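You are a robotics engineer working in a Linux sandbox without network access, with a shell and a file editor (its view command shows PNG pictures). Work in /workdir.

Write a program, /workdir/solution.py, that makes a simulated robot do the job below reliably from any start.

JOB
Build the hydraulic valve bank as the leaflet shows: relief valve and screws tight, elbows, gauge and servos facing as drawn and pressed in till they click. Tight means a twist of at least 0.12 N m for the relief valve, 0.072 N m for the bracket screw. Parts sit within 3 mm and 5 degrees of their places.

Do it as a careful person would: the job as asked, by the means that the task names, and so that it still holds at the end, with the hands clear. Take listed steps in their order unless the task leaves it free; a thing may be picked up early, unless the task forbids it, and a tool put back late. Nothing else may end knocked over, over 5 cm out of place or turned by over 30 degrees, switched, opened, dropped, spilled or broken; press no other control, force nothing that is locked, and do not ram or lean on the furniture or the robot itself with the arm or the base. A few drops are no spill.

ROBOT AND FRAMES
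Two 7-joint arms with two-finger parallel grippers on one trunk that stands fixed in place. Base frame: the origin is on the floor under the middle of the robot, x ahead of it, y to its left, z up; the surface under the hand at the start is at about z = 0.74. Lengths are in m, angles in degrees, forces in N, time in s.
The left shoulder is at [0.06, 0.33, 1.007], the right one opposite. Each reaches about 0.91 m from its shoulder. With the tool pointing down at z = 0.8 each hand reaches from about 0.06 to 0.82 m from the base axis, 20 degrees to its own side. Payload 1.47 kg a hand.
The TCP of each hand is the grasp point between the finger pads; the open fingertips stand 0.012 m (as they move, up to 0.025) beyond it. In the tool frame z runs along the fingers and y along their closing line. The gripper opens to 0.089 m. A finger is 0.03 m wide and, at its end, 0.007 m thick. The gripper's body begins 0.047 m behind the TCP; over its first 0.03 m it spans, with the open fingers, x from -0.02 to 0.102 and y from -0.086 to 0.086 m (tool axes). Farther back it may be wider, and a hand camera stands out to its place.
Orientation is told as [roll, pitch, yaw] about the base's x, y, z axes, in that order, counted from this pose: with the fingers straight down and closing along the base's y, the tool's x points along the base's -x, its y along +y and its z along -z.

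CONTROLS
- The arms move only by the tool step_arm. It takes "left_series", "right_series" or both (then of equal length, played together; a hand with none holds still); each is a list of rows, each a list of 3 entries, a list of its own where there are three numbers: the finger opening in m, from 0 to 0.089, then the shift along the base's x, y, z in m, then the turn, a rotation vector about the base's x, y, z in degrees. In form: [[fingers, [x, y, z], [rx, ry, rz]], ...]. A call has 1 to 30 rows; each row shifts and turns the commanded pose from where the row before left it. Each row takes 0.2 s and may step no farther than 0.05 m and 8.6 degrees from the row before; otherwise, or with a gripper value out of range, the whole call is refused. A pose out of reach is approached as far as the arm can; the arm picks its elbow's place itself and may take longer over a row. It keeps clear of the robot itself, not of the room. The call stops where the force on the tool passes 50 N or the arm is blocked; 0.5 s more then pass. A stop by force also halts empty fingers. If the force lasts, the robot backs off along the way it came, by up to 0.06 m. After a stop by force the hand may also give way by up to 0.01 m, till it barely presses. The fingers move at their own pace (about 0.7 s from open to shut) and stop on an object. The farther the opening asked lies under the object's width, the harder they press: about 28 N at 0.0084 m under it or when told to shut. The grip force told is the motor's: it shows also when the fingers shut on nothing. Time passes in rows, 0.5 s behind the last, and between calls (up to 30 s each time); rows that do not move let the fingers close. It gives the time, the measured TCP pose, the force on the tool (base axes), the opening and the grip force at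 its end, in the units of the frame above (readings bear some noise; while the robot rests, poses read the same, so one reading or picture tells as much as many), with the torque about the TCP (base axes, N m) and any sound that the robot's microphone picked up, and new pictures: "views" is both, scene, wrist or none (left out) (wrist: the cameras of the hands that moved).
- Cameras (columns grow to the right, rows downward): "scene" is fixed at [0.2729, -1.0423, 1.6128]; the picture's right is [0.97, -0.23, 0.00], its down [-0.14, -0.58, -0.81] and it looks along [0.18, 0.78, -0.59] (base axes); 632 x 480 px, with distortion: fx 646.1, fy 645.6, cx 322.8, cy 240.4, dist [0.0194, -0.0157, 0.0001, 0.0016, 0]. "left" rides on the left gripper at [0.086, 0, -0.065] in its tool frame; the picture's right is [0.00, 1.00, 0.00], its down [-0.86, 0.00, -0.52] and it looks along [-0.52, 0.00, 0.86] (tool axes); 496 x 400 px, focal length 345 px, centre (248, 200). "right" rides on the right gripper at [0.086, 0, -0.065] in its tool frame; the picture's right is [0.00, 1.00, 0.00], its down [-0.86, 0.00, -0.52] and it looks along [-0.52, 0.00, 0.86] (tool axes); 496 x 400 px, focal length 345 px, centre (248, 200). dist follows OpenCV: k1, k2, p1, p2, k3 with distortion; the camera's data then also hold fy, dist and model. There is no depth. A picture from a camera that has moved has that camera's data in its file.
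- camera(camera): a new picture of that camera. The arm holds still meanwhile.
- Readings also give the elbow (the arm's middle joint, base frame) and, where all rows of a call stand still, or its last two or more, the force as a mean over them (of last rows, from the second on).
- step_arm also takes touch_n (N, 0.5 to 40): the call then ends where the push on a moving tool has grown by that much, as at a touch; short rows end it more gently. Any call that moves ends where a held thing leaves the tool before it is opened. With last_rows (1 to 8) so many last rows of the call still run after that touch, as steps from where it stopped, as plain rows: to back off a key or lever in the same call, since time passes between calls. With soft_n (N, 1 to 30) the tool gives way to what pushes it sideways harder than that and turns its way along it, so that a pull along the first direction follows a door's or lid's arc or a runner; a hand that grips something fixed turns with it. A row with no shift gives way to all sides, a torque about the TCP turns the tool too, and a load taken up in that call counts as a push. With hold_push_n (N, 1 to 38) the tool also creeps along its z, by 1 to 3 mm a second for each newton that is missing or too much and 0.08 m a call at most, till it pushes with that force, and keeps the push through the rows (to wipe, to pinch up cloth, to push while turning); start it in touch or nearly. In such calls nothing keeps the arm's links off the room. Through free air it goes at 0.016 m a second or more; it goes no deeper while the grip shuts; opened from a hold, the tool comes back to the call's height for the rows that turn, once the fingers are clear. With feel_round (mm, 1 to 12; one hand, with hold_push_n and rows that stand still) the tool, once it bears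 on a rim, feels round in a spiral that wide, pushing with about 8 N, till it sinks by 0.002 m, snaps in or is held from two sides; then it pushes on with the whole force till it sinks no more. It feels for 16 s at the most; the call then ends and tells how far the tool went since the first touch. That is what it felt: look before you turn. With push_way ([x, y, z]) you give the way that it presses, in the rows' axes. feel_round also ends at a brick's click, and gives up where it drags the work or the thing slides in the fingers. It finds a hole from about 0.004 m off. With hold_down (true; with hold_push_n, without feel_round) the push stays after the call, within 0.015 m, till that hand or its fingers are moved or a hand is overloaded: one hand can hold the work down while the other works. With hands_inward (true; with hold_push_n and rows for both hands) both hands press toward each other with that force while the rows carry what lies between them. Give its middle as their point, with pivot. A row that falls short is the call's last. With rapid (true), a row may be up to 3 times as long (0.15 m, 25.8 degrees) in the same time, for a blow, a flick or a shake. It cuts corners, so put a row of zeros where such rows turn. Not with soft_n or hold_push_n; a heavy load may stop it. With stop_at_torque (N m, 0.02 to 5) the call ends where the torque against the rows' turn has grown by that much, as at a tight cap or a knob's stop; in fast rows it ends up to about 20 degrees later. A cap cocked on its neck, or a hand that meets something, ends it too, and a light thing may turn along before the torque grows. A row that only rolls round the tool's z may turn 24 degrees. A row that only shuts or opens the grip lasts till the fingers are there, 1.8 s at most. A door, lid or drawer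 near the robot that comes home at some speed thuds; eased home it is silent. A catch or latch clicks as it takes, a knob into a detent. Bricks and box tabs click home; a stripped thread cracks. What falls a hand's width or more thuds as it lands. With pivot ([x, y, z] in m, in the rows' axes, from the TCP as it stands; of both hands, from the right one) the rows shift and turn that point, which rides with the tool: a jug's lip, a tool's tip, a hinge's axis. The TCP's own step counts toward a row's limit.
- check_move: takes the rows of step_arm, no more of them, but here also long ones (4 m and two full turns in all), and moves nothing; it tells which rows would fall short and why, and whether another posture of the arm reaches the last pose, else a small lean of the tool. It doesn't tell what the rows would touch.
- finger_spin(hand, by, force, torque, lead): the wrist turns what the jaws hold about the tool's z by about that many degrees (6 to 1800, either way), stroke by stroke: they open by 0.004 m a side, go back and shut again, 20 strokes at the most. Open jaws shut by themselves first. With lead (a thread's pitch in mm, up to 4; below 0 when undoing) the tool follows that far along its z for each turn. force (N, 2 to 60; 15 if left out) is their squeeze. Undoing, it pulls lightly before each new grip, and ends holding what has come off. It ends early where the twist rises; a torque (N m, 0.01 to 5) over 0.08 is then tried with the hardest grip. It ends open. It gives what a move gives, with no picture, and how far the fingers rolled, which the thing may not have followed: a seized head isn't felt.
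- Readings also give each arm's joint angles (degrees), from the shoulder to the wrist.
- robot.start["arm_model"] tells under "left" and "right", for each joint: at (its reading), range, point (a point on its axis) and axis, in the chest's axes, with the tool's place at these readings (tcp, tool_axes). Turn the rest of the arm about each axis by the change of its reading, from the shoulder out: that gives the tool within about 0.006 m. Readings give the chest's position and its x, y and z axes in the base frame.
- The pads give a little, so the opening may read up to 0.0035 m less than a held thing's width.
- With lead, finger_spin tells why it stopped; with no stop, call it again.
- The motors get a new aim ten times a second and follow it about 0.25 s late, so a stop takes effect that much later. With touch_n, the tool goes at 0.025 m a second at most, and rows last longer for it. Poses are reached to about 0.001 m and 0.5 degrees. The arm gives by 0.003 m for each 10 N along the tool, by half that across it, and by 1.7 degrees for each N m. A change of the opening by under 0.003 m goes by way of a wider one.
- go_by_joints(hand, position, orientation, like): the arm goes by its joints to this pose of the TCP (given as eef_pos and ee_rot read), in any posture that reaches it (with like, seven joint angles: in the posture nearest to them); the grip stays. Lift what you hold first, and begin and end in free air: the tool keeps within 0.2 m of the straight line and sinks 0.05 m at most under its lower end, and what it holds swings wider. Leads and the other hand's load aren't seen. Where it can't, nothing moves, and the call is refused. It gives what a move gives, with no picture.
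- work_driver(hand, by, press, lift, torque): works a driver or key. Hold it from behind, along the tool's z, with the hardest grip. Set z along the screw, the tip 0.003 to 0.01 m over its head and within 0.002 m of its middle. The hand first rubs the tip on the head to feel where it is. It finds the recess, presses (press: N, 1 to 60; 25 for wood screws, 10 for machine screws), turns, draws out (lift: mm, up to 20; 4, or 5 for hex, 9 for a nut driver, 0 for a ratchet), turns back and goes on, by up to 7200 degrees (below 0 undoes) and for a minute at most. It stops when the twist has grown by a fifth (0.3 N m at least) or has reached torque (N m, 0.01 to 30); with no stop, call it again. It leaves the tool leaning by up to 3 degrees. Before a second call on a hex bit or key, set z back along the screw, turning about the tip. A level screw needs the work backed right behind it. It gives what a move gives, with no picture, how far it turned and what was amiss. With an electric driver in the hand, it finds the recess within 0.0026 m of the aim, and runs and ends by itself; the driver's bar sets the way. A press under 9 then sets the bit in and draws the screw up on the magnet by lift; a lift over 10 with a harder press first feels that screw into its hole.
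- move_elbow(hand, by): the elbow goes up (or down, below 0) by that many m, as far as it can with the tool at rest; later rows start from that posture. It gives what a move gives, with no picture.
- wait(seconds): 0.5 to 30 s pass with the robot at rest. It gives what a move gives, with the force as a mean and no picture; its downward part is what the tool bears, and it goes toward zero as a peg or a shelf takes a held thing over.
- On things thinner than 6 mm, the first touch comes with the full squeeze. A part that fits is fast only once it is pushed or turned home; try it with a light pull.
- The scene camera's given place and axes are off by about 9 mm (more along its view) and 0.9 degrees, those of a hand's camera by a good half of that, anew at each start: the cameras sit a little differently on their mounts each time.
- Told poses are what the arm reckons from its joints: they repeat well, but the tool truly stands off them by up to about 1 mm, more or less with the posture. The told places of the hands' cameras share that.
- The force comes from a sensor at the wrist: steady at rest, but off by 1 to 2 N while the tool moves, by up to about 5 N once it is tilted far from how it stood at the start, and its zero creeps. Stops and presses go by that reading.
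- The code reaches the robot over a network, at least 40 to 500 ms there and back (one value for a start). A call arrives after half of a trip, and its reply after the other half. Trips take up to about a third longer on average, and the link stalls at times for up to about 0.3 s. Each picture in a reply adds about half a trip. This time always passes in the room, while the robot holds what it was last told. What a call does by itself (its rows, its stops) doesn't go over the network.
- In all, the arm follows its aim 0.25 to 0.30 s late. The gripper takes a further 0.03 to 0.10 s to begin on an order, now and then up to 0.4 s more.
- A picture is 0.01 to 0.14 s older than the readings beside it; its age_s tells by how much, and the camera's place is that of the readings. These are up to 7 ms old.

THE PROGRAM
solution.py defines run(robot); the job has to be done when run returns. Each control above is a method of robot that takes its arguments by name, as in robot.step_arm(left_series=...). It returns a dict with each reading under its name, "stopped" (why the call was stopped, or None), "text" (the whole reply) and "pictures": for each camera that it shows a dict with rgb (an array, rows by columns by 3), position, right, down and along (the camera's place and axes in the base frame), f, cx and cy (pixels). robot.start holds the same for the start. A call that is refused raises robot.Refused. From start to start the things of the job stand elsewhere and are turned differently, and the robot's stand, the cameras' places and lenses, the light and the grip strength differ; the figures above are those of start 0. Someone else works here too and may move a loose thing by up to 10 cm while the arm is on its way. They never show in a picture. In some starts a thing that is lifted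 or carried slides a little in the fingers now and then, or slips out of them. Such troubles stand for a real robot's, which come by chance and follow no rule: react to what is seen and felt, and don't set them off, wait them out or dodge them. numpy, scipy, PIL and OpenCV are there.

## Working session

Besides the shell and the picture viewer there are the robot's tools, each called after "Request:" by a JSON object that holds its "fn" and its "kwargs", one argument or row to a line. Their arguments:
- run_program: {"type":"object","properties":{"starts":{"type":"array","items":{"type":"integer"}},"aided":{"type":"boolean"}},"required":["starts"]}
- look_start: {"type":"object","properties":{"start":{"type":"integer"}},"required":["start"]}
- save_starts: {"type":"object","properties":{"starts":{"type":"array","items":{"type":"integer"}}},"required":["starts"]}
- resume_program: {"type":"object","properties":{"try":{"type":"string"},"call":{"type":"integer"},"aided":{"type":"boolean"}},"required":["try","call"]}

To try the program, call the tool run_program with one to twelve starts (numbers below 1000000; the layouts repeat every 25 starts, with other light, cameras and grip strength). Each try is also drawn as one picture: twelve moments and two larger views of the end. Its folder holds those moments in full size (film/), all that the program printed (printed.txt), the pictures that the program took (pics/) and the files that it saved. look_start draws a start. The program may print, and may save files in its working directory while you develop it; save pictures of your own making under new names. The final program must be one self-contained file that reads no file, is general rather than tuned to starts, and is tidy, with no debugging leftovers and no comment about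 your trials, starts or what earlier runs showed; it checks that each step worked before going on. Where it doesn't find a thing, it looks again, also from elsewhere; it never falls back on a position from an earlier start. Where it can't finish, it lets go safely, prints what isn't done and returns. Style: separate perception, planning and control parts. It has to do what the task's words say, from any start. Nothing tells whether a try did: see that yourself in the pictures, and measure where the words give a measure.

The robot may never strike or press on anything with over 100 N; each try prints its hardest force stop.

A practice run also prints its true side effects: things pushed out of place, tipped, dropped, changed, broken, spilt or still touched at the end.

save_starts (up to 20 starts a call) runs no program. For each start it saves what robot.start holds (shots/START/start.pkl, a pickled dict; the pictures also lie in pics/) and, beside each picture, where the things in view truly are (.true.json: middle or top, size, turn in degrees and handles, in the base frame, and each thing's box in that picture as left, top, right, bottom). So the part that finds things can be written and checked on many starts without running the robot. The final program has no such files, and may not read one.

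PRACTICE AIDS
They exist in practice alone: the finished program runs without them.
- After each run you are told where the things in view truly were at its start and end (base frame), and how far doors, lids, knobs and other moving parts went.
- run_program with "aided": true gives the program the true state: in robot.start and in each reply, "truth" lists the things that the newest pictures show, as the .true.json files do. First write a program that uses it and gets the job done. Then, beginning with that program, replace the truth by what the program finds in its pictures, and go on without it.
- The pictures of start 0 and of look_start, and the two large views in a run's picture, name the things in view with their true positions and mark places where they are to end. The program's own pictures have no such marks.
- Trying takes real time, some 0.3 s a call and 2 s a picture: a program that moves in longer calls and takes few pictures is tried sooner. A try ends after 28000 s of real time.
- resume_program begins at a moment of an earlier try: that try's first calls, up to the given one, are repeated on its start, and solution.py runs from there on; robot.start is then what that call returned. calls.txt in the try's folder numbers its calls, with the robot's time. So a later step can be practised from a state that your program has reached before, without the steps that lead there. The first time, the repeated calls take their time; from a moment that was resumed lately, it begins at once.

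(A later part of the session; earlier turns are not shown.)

View /workdir/tmp/a.png

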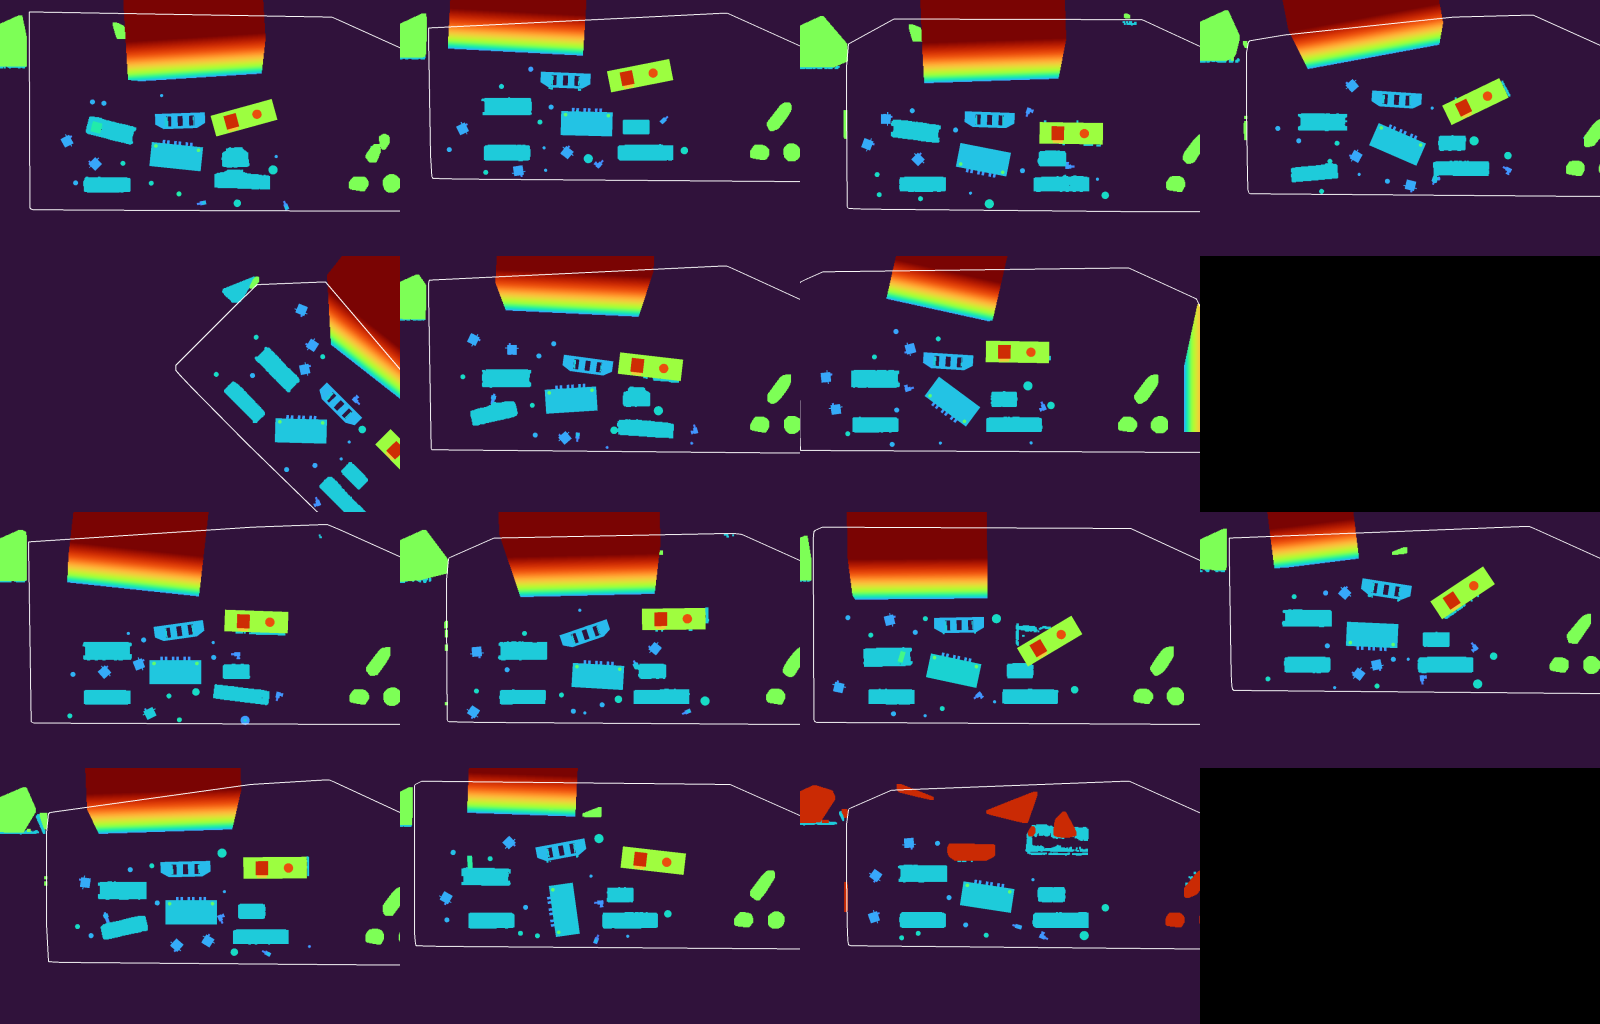

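```bash
cd /workdir; ls; wc -l src/*.py; cat src/a_geometry.py src/b_models.py
```

```text
dev
pics
runs
shots
solution.py
src
start0
tmp
   83 src/a_geometry.py
  213 src/b_models.py
  327 src/c_views.py
  252 src/d_search.py
  409 src/e_planning.py
 1284 total
"""Builds the hydraulic valve bank as its leaflet shows.

The file has five parts: geometry, models of the things, perception, planning and control.
Poses are 4 x 4 matrices in the base frame, in metres; shapes are written in millimetres.
"""
import copy
import functools
import itertools
from dataclasses import dataclass, replace

import cv2
import numpy as np
from scipy.optimize import least_squares
from scipy.spatial.transform import Rotation

# ======================================================================================
# Geometry
# ======================================================================================

MM = 0.001
TABLE = 0.74
X, Y, Z = np.eye(3)
TOOL_DOWN = np.diag([-1.0, 1.0, -1.0])


def turn(axis, degrees):
    """Rotation matrices about an axis; `degrees` may be an array."""
    k = np.cross(np.eye(3), axis)
    a = np.radians(degrees)[..., None, None]
    return np.eye(3) + np.sin(a) * k + (1 - np.cos(a)) * (k @ k)


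def pose(rotation=np.eye(3), position=(0, 0, 0)):
    """Poses from rotations and positions, broadcast against each other."""
    rotation, position = np.asarray(rotation), np.asarray(position)
    out = np.zeros(np.broadcast_shapes(rotation.shape[:-2], position.shape[:-1]) + (4, 4))
    out[..., :3, :3], out[..., :3, 3], out[..., 3, 3] = rotation, position, 1
    return out


def shifted(poses, by):
    return pose(position=by) @ poses


def inverse(poses):
    back = np.swapaxes(poses[..., :3, :3], -1, -2)
    return pose(back, -(back @ poses[..., :3, 3:])[..., 0])


def apply(poses, points):
    """Points (n x 3, or one) carried by one pose or by several."""
    moved = np.asarray(points) @ np.swapaxes(poses[..., :3, :3], -1, -2)
    return moved + (poses[..., None, :3, 3] if np.ndim(points) > 1 else poses[..., :3, 3])


def norm(vectors):
    return np.linalg.norm(vectors, axis=-1)


def unit(vectors):
    return vectors / np.maximum(norm(vectors), 1e-12)[..., None]


def rotvec(rotation):
    return Rotation.from_matrix(rotation).as_rotvec()


def angle_between(a, b):
    return np.degrees(np.arccos(np.clip((unit(a) * unit(b)).sum(-1), -1, 1)))


def heading(vector):
    return np.degrees(np.arctan2(vector[..., 1], vector[..., 0]))


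def wrap(degrees):
    return (degrees + 180) % 360 - 180


def upright(rotation):
    """The nearest rotation whose z axis points straight up."""
    return Rotation.align_vectors([Z], [rotation[:, 2]])[0].as_matrix() @ rotation

# ======================================================================================
# Models of the things
# ======================================================================================

NOTHING, BENCH, WOOD, BRASS, ORANGE, RED, BLUE, PURPLE, GREEN, DARK, PALE, GREY, MIRROR = range(-1, 12)


class Solid:
    """A convex outline (counter-clockwise) drawn out along the z of `axes`."""

    def __init__(self, outline, heights, colour, axes=np.eye(3)):
        n = len(outline)
        here, after = np.arange(n), np.roll(np.arange(n), -1)
        corners = np.array([[x, y, z] for z in heights for x, y in outline]) * MM
        normals = np.vstack([unit(np.cross(corners[after] - corners[here], Z)), -Z, Z])
        self.offsets = (normals * corners[np.r_[here, 0, n]]).sum(1)
        self.corners, self.normals, self.colour = corners @ axes.T, normals @ axes.T, colour
        self.ends = self.corners[np.c_[np.r_[here, here + n, after], np.r_[after, after + n, after + n]]]
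        self.sides = self.normals[np.c_[np.r_[here, here, here], np.r_[here * 0 + n, here * 0 + n + 1, after]]]

    def moved(self, where):
        solid, rotation = copy.copy(self), where[:3, :3].T
        solid.corners, solid.ends = apply(where, self.corners), self.ends @ rotation + where[:3, 3]
        solid.normals, solid.sides = self.normals @ rotation, self.sides @ rotation
        solid.offsets = self.offsets + solid.normals @ where[:3, 3]
        return solid


def box(xs, ys, zs, colour, axes=np.eye(3)):
    (x0, x1), (y0, y1) = sorted(xs), sorted(ys)
    return Solid([(x0, y0), (x1, y0), (x1, y1), (x0, y1)], zs, colour, axes)


def rod(radius, zs, colour, at=(0, 0), axes=np.eye(3)):
    angles = np.radians(np.arange(0, 360, 22.5))
    return Solid(np.c_[np.cos(angles), np.sin(angles)] * radius * 1.013 + at, zs, colour, axes)


class Shape:
    """A body made of solids, each of one colour."""

    def __init__(self, solids):
        self.solids = solids
        most = max(len(s.offsets) for s in solids)
        self.normals = np.array([np.resize(s.normals, (most, 3)) for s in solids], np.float32)
        self.offsets = np.array([np.resize(s.offsets, most) for s in solids], np.float32)
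        self.colours = np.array([s.colour for s in solids])
        self.corners = np.vstack([s.corners for s in solids])
        self.ends = np.vstack([s.ends for s in solids])
        self.sides = np.vstack([s.sides for s in solids])
        self.middle = (self.corners.min(0) + self.corners.max(0)) / 2
        self.radius = norm(self.corners - self.middle).max()

    def cast(self, origin, rays):
        """How far along each ray the body is met, and in which colour."""
        gaps = (self.offsets - self.normals @ origin).T.astype(np.float32)[..., None]
        slopes = np.swapaxes(self.normals, 0, 1) @ rays.T.astype(np.float32) + np.float32(1e-12)
        with np.errstate(divide="ignore", invalid="ignore"):
            steps = gaps / slopes
        enter = np.where(slopes < 0, steps, 0).max(0)
        enter[enter >= np.where(slopes < 0, np.inf, steps).min(0)] = np.inf
        depth = enter.min(0)
        return depth, np.where(np.isfinite(depth), self.colours[enter.argmin(0)], NOTHING)

    def depth_inside(self, points):
        """How deep points lie in the body; below 0 outside it."""
        return (self.offsets - np.tensordot(np.float32(points), self.normals, (-1, -1))).min(-1).max(-1)

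    def skin(self, spacing):
        """Points spread over the whole surface."""
        grid = np.stack(np.meshgrid(*map(np.arange, self.corners.min(0), self.corners.max(0), [spacing] * 3)), -1).reshape(-1, 1, 3)
        depths = self.offsets - np.tensordot(grid[:, 0], self.normals, (-1, -1))
        point, solid = np.nonzero(abs(depths.min(2)) < spacing / 2)
        face = depths[point, solid].argmin(1)
        faces = grid[point, 0] + self.normals[solid, face] * depths[point, solid, face, None]
        points = np.vstack([self.corners, self.edge_points(spacing)[0], faces])
        points = points[abs(self.depth_inside(points)) < 0.1 * MM]
        return points[np.unique(np.round(points / spacing * 1.5), axis=0, return_index=True)[1]]

    def edge_points(self, spacing, chosen=slice(None)):
        """Points spread along the edges, and the edges' directions there."""
        start, run = self.ends[chosen, 0], self.ends[chosen, 1] - self.ends[chosen, 0]
        counts = np.maximum(1, np.round(norm(run) / spacing)).astype(int)
        edge = np.repeat(np.arange(len(counts)), counts)
        part = (np.arange(len(edge)) - (np.cumsum(counts) - counts)[edge] + 0.5) / counts[edge]
        return start[edge] + part[:, None] * run[edge], unit(run)[edge]

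    def outline(self, eye, spacing):
        """Points on the edges that are turned toward `eye`."""
        return self.edge_points(spacing, ((self.sides * (eye - self.ends[:, :1])).sum(2) > 0).any(1))


@dataclass(eq=False)
class Kind:
    """A kind of thing. Its z axis points up when it is fitted."""
    name: str
    shape: Shape
    colour: int                  # the colour that it is spotted by,
    mark: tuple                  # where the patch of that colour is, and its radius
    rests: tuple = ((0, 0, 1),)  # its directions that may point up when it lies on the bench
    round: bool = False
    floors: tuple = (0,)         # heights over the bench that it may lie at


ALONG_Y = turn(X, -90)
BLOCK_TOP = 21.3
POSTS = ((-67, 50), (67, 50))
BORES = ((-36, 38), (0, 38), (36, 38))

BLOCK = Kind("valve block", Shape([
    box((-80, 80), (-14, 60.3), (-BLOCK_TOP, -0.3), MIRROR), box((-80, 80), (-14, 60.3), (-0.3, 0), PALE),
    *[solid for x, colour in ((-61, RED), (61, BLUE)) for solid in (
        rod(10.9, (0, 0.05), colour, (x, 0)), rod(6.4, (0, 0.1), PALE, (x, 0)), rod(3.3, (0, 0.15), DARK, (x, 0)))],
    *[rod(5.1, (0, 32), MIRROR, at) for at in POSTS],
    *[rod(5.3, (0, 0.1), DARK, at) for at in BORES],
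    rod(4.4, (0, 0.1), DARK, (21, 0)), rod(3.4, (0, 0.1), DARK, (-21, 0)),
    *[rod(3.5, (60.3, 71), BRASS, (x + side, 11.4), ALONG_Y) for x, _ in BORES for side in (-7, 7)]]),
    BLUE, (61, 0, 0, 10))

STAND = Kind("tool stand", Shape([
    box((-57, 140), (-33, 33), (0, 70), MIRROR), rod(11, (90, 126), BRASS), rod(14, (126, 195), BRASS),
    box((68, 98), (-15, 30), (70, 116), MIRROR), box((64, 102), (-21, 21), (116, 225), GREEN)]),
    BRASS, (0, 0, 155, 14))

PLATE = Kind("servo plate", Shape([
    box((-44.4, 44.4), (-23.6, -16.4), (0, 4), GREEN), box((-44.4, 44.4), (15.6, 23.6), (0, 4), GREEN),
    box((-27.6, -8.2), (-23.6, 23.6), (0, 4), GREEN), box((8.2, 27.6), (-23.6, 23.6), (0, 4), GREEN),
    Solid([(44.4, -23.6), (52, -23.6), (77.5, -8.8), (77.5, 23.6), (44.4, 23.6)], (0, 4), GREEN),
    Solid([(-44.4, 23.6), (-77.5, 23.6), (-77.5, -8.8), (-52, -23.6), (-44.4, -23.6)], (0, 4), GREEN),
    *[rod(3.2, (4, 4.1), MIRROR, (x, 4.1)) for x, _ in POSTS]]),
    GREEN, (0, 3, 4, 40), floors=(14, 4))

SERVO = Kind("servo", Shape([
    box((-7.25, 7.25), (-14.6, 14.6), (-8.2, 21), DARK), box((-7.25, 7.25), (-21, 21), (0, 2.1), DARK),
    box((-7.4, 7.4), (-14.75, 14.75), (6.8, 14.8), PURPLE),
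    rod(2.7, (-14, -8.2), BRASS, (0, -7.1)), rod(4.2, (21, 21.2), PALE, (0, -7.1))]),
    PURPLE, (0, 0, 10.8, 10), ((1, 0, 0), (-1, 0, 0), (0, 0, -1)))

RED_ELBOW, BLUE_ELBOW = (Kind(name + " elbow", Shape([
    rod(2.8, (-10, 0), BRASS), box((-5.9, 5.9), (-5.9, 5.9), (0, 9.5), BRASS), box((-5.9, 5.9), (-5.9, 5.9), (9.5, 18), colour),
    rod(4.2, (-12, -5.9), BRASS, (0, -11.7), ALONG_Y), rod(5.4, (-15, -12), colour, (0, -11.7), ALONG_Y)]),
    colour, (0, -3, 13, 7), ((1, 0, 0), (-1, 0, 0), (0, -1, 0), (0, 0, -1))) for name, colour in (("red", RED), ("blue", BLUE)))

GAUGE = Kind("gauge", Shape([
    rod(2.8, (-9, 0), BRASS), rod(5, (0, 7), BRASS), rod(13.6, (6.9, 7), PALE),
    rod(13.8, (7, 19), MIRROR), rod(12.5, (19, 19.1), PALE)]),
    PALE, (0, 0, 16, 12), ((0, 0, 1), (0, 0, -1), (1, 0, 0)), round=True)

RELIEF = Kind("relief valve", Shape([rod(3.8, (-8, 0), BRASS), rod(6.3, (0, 8), BRASS), rod(11.2, (8, 20), DARK)]),
              DARK, (0, 0, 14, 11), ((0, 0, 1), (0, 0, -1), (1, 0, 0), (16, 0, 7.4)), round=True)

SPOOL = Kind("spool", Shape([rod(4.8, (-16, 0), BRASS), rod(7.3, (0, 10.5), BRASS), rod(3, (10.5, 16.2), BRASS)]),
             BRASS, (0, 0, 2, 8), ((0, 0, 1), (16, 0, 2.5)), round=True)

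COUPLING = Kind("coupling", Shape([rod(7.4, (0, 16.5), ORANGE), rod(3, (-0.05, 16.55), MIRROR)]),
                ORANGE, (0, 0, 8, 8), ((0, 0, 1), (1, 0, 0)), round=True)

SCREW = Kind("bracket screw", Shape([rod(2.4, (-12, 0), GREY), rod(4.5, (0, 4), GREY)]),
             GREY, (0, 0, 1, 4), ((0, 0, 1), (0, 0, -1), (12, 0, 2.1)), round=True)

PARTS = (PLATE, SERVO, RED_ELBOW, BLUE_ELBOW, COUPLING, RELIEF, GAUGE, SPOOL, SCREW)
NEEDLE = -138


@dataclass(eq=False)
class Seat:
    """A place on the block, in mm, and the kind of part that belongs there."""
    name: str
    kind: Kind
    place: tuple


def row(kind, y, z):
    return [Seat(f"{kind.name} {n + 1}", kind, (x, y, z)) for n, (x, _) in enumerate(BORES)]


PLATE_TOP = 36.8
SEATS = (
    Seat("relief valve", RELIEF, (21, 0, 0)), *row(SPOOL, 38, 0), *row(COUPLING, 38, 10.5),
    Seat("gauge", GAUGE, (-21, 0, 0)), Seat("blue elbow", BLUE_ELBOW, (61, 0, 0)), Seat("red elbow", RED_ELBOW, (-61, 0, 0)),
    Seat("servo plate", PLATE, (0, 45.8, PLATE_TOP - 4)),
    *[Seat(f"bracket screw {n + 1}", SCREW, (x, y, PLATE_TOP)) for n, (x, y) in enumerate(POSTS)],
    *row(SERVO, 45.2, PLATE_TOP))

CAMERA_PLACE = np.array([0.086, 0, -0.065])
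CAMERA_PITCH = 31.13
CAMERA_AXES = turn(Y, -CAMERA_PITCH) @ turn(Z, 90)
FINGER_HALF_WIDTH = 15.7


def finger_reach(gap):
    """How far the fingertips stand beyond the TCP at this opening."""
    return np.sqrt(0.055 ** 2 - (gap / 2 - 0.009) ** 2) - 0.0305


def finger_solids(gap):
    """Tip, shank, knuckle and links of each finger."""
    g, tip, width = gap / 2 / MM, finger_reach(gap) / MM, (-FINGER_HALF_WIDTH, FINGER_HALF_WIDTH)
    solids = []
    for s in (-1, 1):
        link = [(s * y, z) for y, z in ((g + 2, tip - 42), (8, -47), (8, -70), (g + 44, -70), (g + 44, -48), (g + 17, tip - 36))]
        solids += [box(width, (s * g, s * (g + 7)), (tip - 12, tip), DARK),
                   box(width, (s * g, s * (g + 13)), (tip - 42, tip - 11), DARK),
                   box((-18, 18), (s * (g + 2), s * (g + 19)), (tip - 54, tip - 30), DARK),
                   Solid(cv2.convexHull(np.float32(link))[:, 0], (-16, 16), DARK, np.array([Y, Z, X]).T)]
    return solids


HAND_BODY = Shape([
    Solid([(-21, -47), (-26, -80), (-39, -110), (-39, -160), (39, -160), (39, -110), (27, -47)], (-55, 55), PALE, turn(X, 90)),
    box((-59, -30), (-25, 25), (-127, -83), DARK),
    Solid([(30, -115), (30, -135), (104, -112), (116, -88), (82, -62), (68, -80)], (-18, 18), DARK, turn(X, 90)),
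    rod(41, (-290, -160), PALE)])
```

```bash
cd /workdir; cat src/c_views.py
```

```text
# ======================================================================================
# Perception
# ======================================================================================

# Each material's log(red/green), log(green/blue) and log(brightness) against the bench's: mean, spread, share.
PALETTE = (
    (BENCH, (0.00, -0.01, 0.07), (0.023, 0.040, 0.13), 10.5),
    (BENCH, (0.03, 0.03, -0.19), (0.023, 0.038, 0.25), 1.8),
    (WOOD, (0.14, 0.08, -0.43), (0.037, 0.076, 0.33), 0.5),
    (WOOD, (0.20, 0.15, -0.39), (0.033, 0.062, 0.17), 0.9),
    (WOOD, (0.22, 0.24, -0.92), (0.039, 0.074, 0.34), 0.6),
    (BRASS, (0.09, 0.35, -0.02), (0.062, 0.194, 0.30), 0.2),
    (BRASS, (0.18, 0.68, -0.36), (0.034, 0.148, 0.21), 0.5),
    (BRASS, (0.25, 0.99, -0.53), (0.041, 0.209, 0.25), 0.3),
    (ORANGE, (0.54, 0.70, -0.65), (0.033, 0.128, 0.25), 0.4),
    (ORANGE, (0.45, 0.42, -0.36), (0.044, 0.112, 0.22), 0.6),
    (RED, (0.80, -0.18, -0.68), (0.135, 0.044, 0.17), 0.3),
    (RED, (1.05, -0.11, -0.90), (0.104, 0.046, 0.12), 0.6),
    (RED, (0.82, 0.10, -1.23), (0.158, 0.109, 0.31), 0.2),
    (BLUE, (-0.16, -0.45, -0.55), (0.133, 0.267, 0.53), 0.1),
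    (BLUE, (-0.48, -0.80, -0.40), (0.091, 0.061, 0.15), 0.9),
    (PURPLE, (0.58, -1.11, -1.04), (0.060, 0.060, 0.27), 0.8),
    (PURPLE, (0.41, -0.80, -0.88), (0.176, 0.227, 0.49), 0.2),
    (GREEN, (-0.54, 0.18, -0.31), (0.239, 0.195, 0.29), 0.2),
    (GREEN, (-1.01, 0.35, -0.33), (0.072, 0.043, 0.15), 0.8),
    (DARK, (0.02, -0.07, -1.13), (0.055, 0.164, 0.29), 0.6),
    (DARK, (-0.08, -0.24, -0.90), (0.030, 0.045, 0.20), 1.4),
    (PALE, (-0.10, -0.24, 0.29), (0.020, 0.033, 0.20), 1.9),
    (PALE, (-0.07, -0.17, -0.27), (0.028, 0.041, 0.33), 0.3))
SUREST = 3.0
FAR = 9.0


def sample(image, pixels):
    """Values of an image between its pixels."""
    flat = pixels.reshape(len(pixels), -1, 2).astype(np.float32)
    values = cv2.remap(image, flat, None, cv2.INTER_LINEAR, borderMode=cv2.BORDER_REPLICATE)
    return values.reshape(pixels.shape[:-1] + image.shape[2:])


def lookup(image, pixels, *more):
    """Values of an image at the nearest pixels; the border stands for all beyond it."""
    u = np.clip(np.rint(pixels[..., 0]), 0, image.shape[1] - 1).astype(int)
    v = np.clip(np.rint(pixels[..., 1]), 0, image.shape[0] - 1).astype(int)
    return image[(v, u) + more]


def log_colour(rgb, scale=1.0):
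    logs = np.log(rgb / scale + 0.06)
    return np.stack([logs[..., 0] - logs[..., 1], logs[..., 1] - logs[..., 2], logs[..., 1]], -1)


class Camera:
    """A hand camera: how it truly sits on its mount, and how the bench looks to it."""

    def __init__(self):
        self.mount = np.zeros(6)
        self.bench = np.float32([160, 136, 100])

    def learn_bench(self, views):
        """Takes the yellowest of the common colours for the bench's."""
        rgb = np.vstack([cv2.resize(view.rgb[:280], None, fx=0.25, fy=0.25, interpolation=cv2.INTER_AREA) for view in views])
        rgb = rgb[(rgb.min(2) > 35) & (rgb.max(2) < 250)]
        tints, bins = np.log(rgb[:, :2] / rgb[:, 1:]), np.arange(-0.3, 0.9, 0.01)
        counts = cv2.GaussianBlur(np.histogram2d(*tints.T, bins=(bins, bins))[0], (0, 0), 1.5)
        peaks = (counts == cv2.dilate(counts, np.ones((5, 5)))) & (counts > 0.03 * counts.max())
        common = bins[np.argwhere(peaks)] + 0.005
        tint = common[np.argmax(common @ [-1.2, 1] + 0.02 * np.log(counts[peaks]))]
        self.bench = np.median(rgb[norm(tints - tint) < 0.03], 0)

    @staticmethod
    def finger_edges(gap):
        """Points on the sharp edges of both fingers, and the edges' directions, in the tool frame."""
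        edges = (((-14.7, 0, -25), (-14.7, 0, -4), 10), ((-11, 0, 0), (11, 0, 0), 10),
                 ((15.7, 3, -0.75), (15.7, 6, -0.75), 5), ((15.7, 7, -2), (15.7, 7, -9), 6))
        points = np.vstack([np.linspace(a, b, n) for a, b, n in edges]) * MM + [0, gap / 2, finger_reach(gap)]
        ways = np.vstack([np.tile(unit(np.subtract(b, a)), (n, 1)) for a, b, n in edges])
        return np.vstack([points, points * [1, -1, 1]]), np.vstack([ways, ways * [-1, 1, -1]])

    def calibrate(self, views):
        """Finds the mount's error from where the fingers show in pictures at several openings."""
        def project(view, points, mount):
            local = (points - CAMERA_PLACE - mount[:3]) @ CAMERA_AXES @ Rotation.from_rotvec(mount[3:]).as_matrix()
            return local[..., :2] / local[..., 2:] * view.focal + view.centre

        def edges(view, mount):
            points, ways = self.finger_edges(view.gap)
            pixels = project(view, points, mount)
            return points, pixels, unit(project(view, points + 1e-4 * ways, mount) - pixels)[:, ::-1] * [1, -1]

        def measure(view, reach):
            points, pixels, out = edges(view, self.mount)
            grey, steps, out = view.rgb.mean(2), np.arange(-reach, reach + 0.1, 0.25), out[:, None]
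            line = pixels[:, None] + steps[:, None] * out
            rise = sample(grey, line + 0.75 * out) - sample(grey, line - 0.75 * out)
            rise *= sample(grey, line - 2.5 * out) < 0.6 * sample(grey, line + 2.5 * out)
            weight = np.clip(rise - 0.6 * rise.max(1, keepdims=True), 1e-9, None)
            found = pixels + out[:, 0] * (weight @ steps / weight.sum(1))[:, None]
            return view, points, found, out[:, 0] * (rise.max(1, keepdims=True) > 6)

        def misses(mount):
            return np.concatenate([((project(view, points, mount) - found) * out).sum(1)
                                   for view, points, found, out in measured] + [mount[3:] * 120])

        shifts = np.array(list(itertools.product(np.arange(-15, 16) * MM, repeat=3)))
        contrast = 0
        for view in views:
            grey = np.log(cv2.GaussianBlur(view.rgb.mean(2), (0, 0), 1.5) + 10)
            points, _, out = edges(view, np.zeros(6))
            pixels = project(view, points - shifts[:, None], np.zeros(6))
            contrast += np.clip(sample(grey, pixels + 3 * out) - sample(grey, pixels - 3 * out), -0.5, 0.5).sum(1)
        self.mount = np.r_[shifts[contrast.argmax()], 0, 0, 0]
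        for reach in (5, 3, 2.5):
            measured = [measure(view, reach) for view in views]
            self.mount = least_squares(misses, self.mount, x_scale=MM, loss="soft_l1", f_scale=0.4).x


class View:
    """One picture of a hand camera. Depths are counted along the camera's axis."""

    def __init__(self, camera, picture, tool, gap):
        self.camera, self.tool, self.gap = camera, tool, gap
        self.rgb = np.asarray(picture["rgb"], np.float32)
        self.told_axes = np.transpose([picture["right"], picture["down"], picture["along"]])
        self.focal, self.centre = picture["f"], np.array([picture["cx"], picture["cy"]]) - 0.5
        self.size = np.array(self.rgb.shape[1::-1])

    def develop(self):
        """Places the view by the camera's calibration and weighs each pixel's colour."""
        self.eye = apply(self.tool, CAMERA_PLACE + self.camera.mount[:3])
        self.axes = self.told_axes @ Rotation.from_rotvec(self.camera.mount[3:]).as_matrix()
        self.free = np.pad(np.full(self.size[::-1] - 4, FAR, np.float32), 2)
        self.free = self.behind(Shape(finger_solids(self.gap)), self.tool).free
        self.falls = np.float32(self.rays(np.mgrid[:self.size[0], :self.size[1]].T)[..., 2])
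        self.odds = self.colour_odds()
        return self

    def colour_odds(self):
        """Log odds of each material at each pixel, reckoned against the bench nearby."""
        def spread(image):
            small = cv2.resize(image, None, fx=0.125, fy=0.125, interpolation=cv2.INTER_AREA)
            return cv2.resize(cv2.GaussianBlur(small, (0, 0), 4), tuple(self.size))

        rgb = cv2.GaussianBlur(self.rgb, (0, 0), 0.6)
        colour = log_colour(rgb, self.camera.bench)
        like_bench = np.exp(-(colour[..., 0] / 0.06) ** 2 - (colour[..., 1] / 0.1) ** 2) * (self.free == FAR)
        level = rgb[..., 1] / self.camera.bench[1]
        usual = ((like_bench * level).sum() + 500) / (like_bench.sum() + 500)
        light = (spread(like_bench * level) + 0.03 * usual) / (spread(like_bench) + 0.03)
        self.colour = colour = log_colour(rgb, self.camera.bench * light[..., None].astype(np.float32))
        weights = np.full((MIRROR + 1,) + level.shape, 1e-6, np.float32)
        for material, mean, width, share in PALETTE:
            distance = (((colour - np.float32(mean)) / np.float32(width)) ** 2).sum(-1)
            weights[material] += share / np.prod(width) * (1 + distance / 8) ** -5.5
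        total = weights.sum(0)
        self.shown = weights.argmax(0).astype(np.uint8)
        weights[GREY] = 8 * (weights[DARK] + weights[PALE])
        odds = np.log(weights / (np.maximum(total - weights, 0) + 0.02))
        odds[GREY] = np.log(weights[GREY] / (np.maximum(total - weights[GREY] / 8, 0) + 0.02))
        odds[MIRROR] = 0
        odds = np.clip(odds, -SUREST, SUREST)
        return np.ascontiguousarray(np.moveaxis(odds, 0, -1), np.float16)

    def copy(self):
        view = copy.copy(self)
        view.odds, view.shown = self.odds.copy(), self.shown.copy()
        return view

    def chance(self, colour):
        return 1 / (1 + np.exp(-1.5 * np.float32(self.odds[..., colour])))

    def project(self, points):
        local = (points - self.eye) @ self.axes
        depth = np.maximum(local[..., 2], 1e-3)
        return local[..., :2] / depth[..., None] * self.focal + self.centre, depth

    def rays(self, pixels):
        return (pixels - self.centre) / self.focal @ self.axes[:, :2].T + self.axes[:, 2]

    def on_plane(self, pixels, height):
        rays = self.rays(pixels)
        return self.eye + rays * ((height - self.eye[2]) / np.minimum(rays[..., 2], -1e-3))[..., None]

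    def sees(self, points):
        pixels, depth = self.project(points)
        return depth < lookup(self.free, pixels)

    def cast(self, shape, where, pixels):
        rays = self.rays(pixels.reshape(-1, 2)) @ where[:3, :3]
        depth, colour = shape.cast(apply(inverse(where), self.eye), rays)
        return depth.reshape(pixels.shape[:-1]), colour.reshape(pixels.shape[:-1])

    def frame(self, shape, where):
        """The corners of the pixel box round a body."""
        pixels = self.project(apply(where, shape.corners))[0]
        return np.clip([pixels.min(0) - 2, pixels.max(0) + 3], 0, self.size).astype(int)

    def behind(self, shape, where):
        """This view with all that a body hides left out."""
        view = copy.copy(self)
        (left, top), (right, bottom) = self.frame(shape, where)
        if right > left and bottom > top:
            depth = self.cast(shape, where, np.mgrid[left:right:2, top:bottom:2].T + 0.5)[0]
            depth = cv2.erode(np.minimum(depth, FAR).repeat(2, 0).repeat(2, 1), np.ones((3, 3)))[:bottom - top, :right - left]
            view.free = self.free.copy()
            view.free[top:bottom, left:right] = np.minimum(self.free[top:bottom, left:right], depth)
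        return view

    def drawing(self, shape, where, border):
        """A body's colours in the pixels round it, and those pixels."""
        low, high = self.frame(shape, where)
        (left, top), (right, bottom) = np.maximum(low - border, 0), np.minimum(high + border, self.size)
        stride = 1 + (right - left) * (bottom - top) // 15000
        depth, colour = (layer.repeat(stride, 0).repeat(stride, 1)[:bottom - top, :right - left] for layer in
                         self.cast(shape, where, np.mgrid[left:right:stride, top:bottom:stride].T + (stride - 1) / 2))
        return colour, np.s_[top:bottom, left:right]

    def surroundings(self, shape, where):
        """The materials that show just outside a body's outline."""
        width = int(np.clip(2.5 * MM * self.focal / self.project(apply(where, shape.middle))[1], 3, 8))
        colour, window = self.drawing(shape, where, width)
        apart = cv2.distanceTransform(np.uint8(colour == NOTHING), cv2.DIST_L2, 3)
        return self.shown[window][(apart > width / 3) & (apart <= width) & (self.free[window] == FAR)]

    def paint_out(self, shape, where):
        """Makes the pixels that a body explains count for nothing else."""
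        colour, window = self.drawing(shape, where, 5)
        shown = self.shown[window]
        for own in np.unique(colour[colour != NOTHING]):
            explained = (cv2.dilate(np.uint8(colour == own), np.ones((9, 9))) > 0) & ((shown == own) | (shown >= DARK))
            self.odds[window][explained], shown[explained] = np.r_[np.full(MIRROR, -SUREST / 2), 0], MIRROR

    def match(self, shape, where, shifts=np.zeros((1, 3)), grain=20):
        """For each shift of a body, the summed odds of its colours and the area in sight, in square mm."""
        middle = apply(where, shape.middle)
        centre, distance = self.project(middle)
        pixels = self.project(apply(where, shape.corners))[0]
        (left, top), (right, bottom) = pixels.min(0), pixels.max(0)
        step = np.sqrt((right - left) * (bottom - top)) / grain
        pixels = np.mgrid[left + step / 2:right:step, top + step / 2:bottom:step].reshape(2, -1).T
        depth, colour = self.cast(shape, where, pixels)
        telling = (colour != NOTHING) & (colour != MIRROR)
        moved, farther = self.project(middle + shifts)
        pixels = pixels[telling] + (moved - centre)[:, None]
        seen = depth[telling] + (farther - distance)[:, None] < lookup(self.free, pixels)
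        area = (step * distance / self.focal / MM) ** 2
        return (lookup(self.odds, pixels, colour[telling]) * seen).sum(1, np.float32) * area, seen.sum(1) * area

    def edge_offsets(self, shape, where, reach):
        """Points on a body's outlines, their normals in the picture, and how far off the picture has them.

        With a reach (pixels) the materials' odds tell; without, the nearest step in colour does.
        """
        distance = self.project(apply(where, shape.middle))[1]
        spacing = max(2.5 * distance / self.focal, shape.radius / 14)
        points, ways = shape.outline(apply(inverse(where), self.eye), spacing)
        points, ways = apply(where, points), ways @ where[:3, :3].T
        pixels, depth = self.project(points)
        normals = unit(self.project(points + 1e-4 * ways)[0] - pixels)[:, ::-1] * [1, -1]
        beside = pixels[:, None] + np.array([[-0.5], [0.5]]) * normals[:, None]
        nearest, colours = self.cast(shape, where, beside)
        keep = (colours[:, 0] != colours[:, 1]) & (nearest.min(1) > depth - 4.5 * MM)
        keep &= lookup(self.free, pixels[:, None] + np.array([[-2], [2]]) * normals[:, None]).min(1) > depth - 2 * MM
        points, pixels, normals, depth = points[keep], pixels[keep], normals[keep], depth[keep]
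        if not len(points):
            return points, normals, depth, depth

        def line(steps):
            return pixels[:, None] + steps[:, None] * normals[:, None]

        if reach:
            stride = max(1, reach / 4)
            steps = np.arange(-4, 5)
            colours = self.cast(shape, where, line(np.arange(-8.5, 9) * stride))[1]
            colours[colours == NOTHING] = MIRROR
            spots = line(np.arange(-4.5, 5) * stride)
            seen = lookup(self.free, spots) > depth[:, None] - 2 * MM
            score = np.transpose([(lookup(self.odds, spots, colours[:, 4 - k:14 - k]) * seen).sum(1, np.float32) for k in steps])
            chance = np.exp((score - score.max(1, keepdims=True)) / 2)
            chance /= chance.sum(1, keepdims=True)
            offset = chance @ steps
            doubt = chance @ steps ** 2 - offset ** 2
            return points, normals, offset * stride, np.clip(1 / (doubt + 0.5) - 0.14, 0, None) / stride ** 2
        steps = np.arange(-2.5, 2.6, 0.5)
        profile = sample(self.rgb, line(np.arange(-3, 3.1, 0.5)))
        slopes = profile[:, 2:] - profile[:, :-2]
        slope = (slopes * unit(slopes[:, 3:-3].sum(1))[:, None]).sum(2)
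        peak = (slope * np.exp(-(steps / 3) ** 2)).max(1)
        chance = np.clip(slope * np.exp(-(steps / 4) ** 2) - 0.55 * peak[:, None], 1e-9, None)
        return points, normals, chance @ steps / chance.sum(1), 3 * peak ** 2 / (peak ** 2 + 200)


def refine(shape, where, views, play, axes=np.eye(3), reaches=(6, 4, 4, 0, 0, 0)):
    """Draws a body's outlines onto the pictures.

    `play` tells how far it may be off along the columns of `axes` (mm) and about them (degrees).
    """
    stiffness = 1 / np.r_[np.multiply(play[:3], MM), np.radians(play[3:])] ** 2
    total = np.zeros(6)
    for reach in reaches:
        pivot = apply(where, shape.middle)
        rows, offsets, weights = [], [], []
        for view in views:
            points, normals, offset, weight = view.edge_offsets(shape, where, reach)
            pixels, depth = view.project(points)
            slant = -((pixels - view.centre) * normals).sum(1)
            pull = np.c_[normals * view.focal, slant] @ view.axes.T / depth[:, None]
            rows.append(np.c_[pull @ axes, np.cross(points - pivot, pull) @ axes])
            offsets.append(offset)
            weights.append(weight * 0.25)
        rows, offsets, weights = np.vstack(rows), np.concatenate(offsets), np.concatenate(weights)
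        step, trust = np.zeros(6), 1
        for _ in range(4):
            weighted = rows.T * weights * trust
            step = np.linalg.solve(weighted @ rows + np.diag(stiffness), weighted @ offsets - stiffness * total)
            trust = 1 / (1 + ((rows @ step - offsets) / (reach / 3 or 0.6)) ** 2)
        total += step
        rotation = Rotation.from_rotvec(axes @ step[3:]).as_matrix()
        where = pose(rotation, pivot + axes @ step[:3] - rotation @ pivot) @ where
    return where


def search(shape, poses, views, shifts, keep):
    """The poses, each at its best shift, that explain the pictures best."""
    scores = np.array([sum(view.match(shape, where, shifts)[0] for view in views) for where in poses])
    return [shifted(poses[i], shifts[scores[i].argmax()]) for i in np.argsort(-scores.max(1))[:keep]]
```

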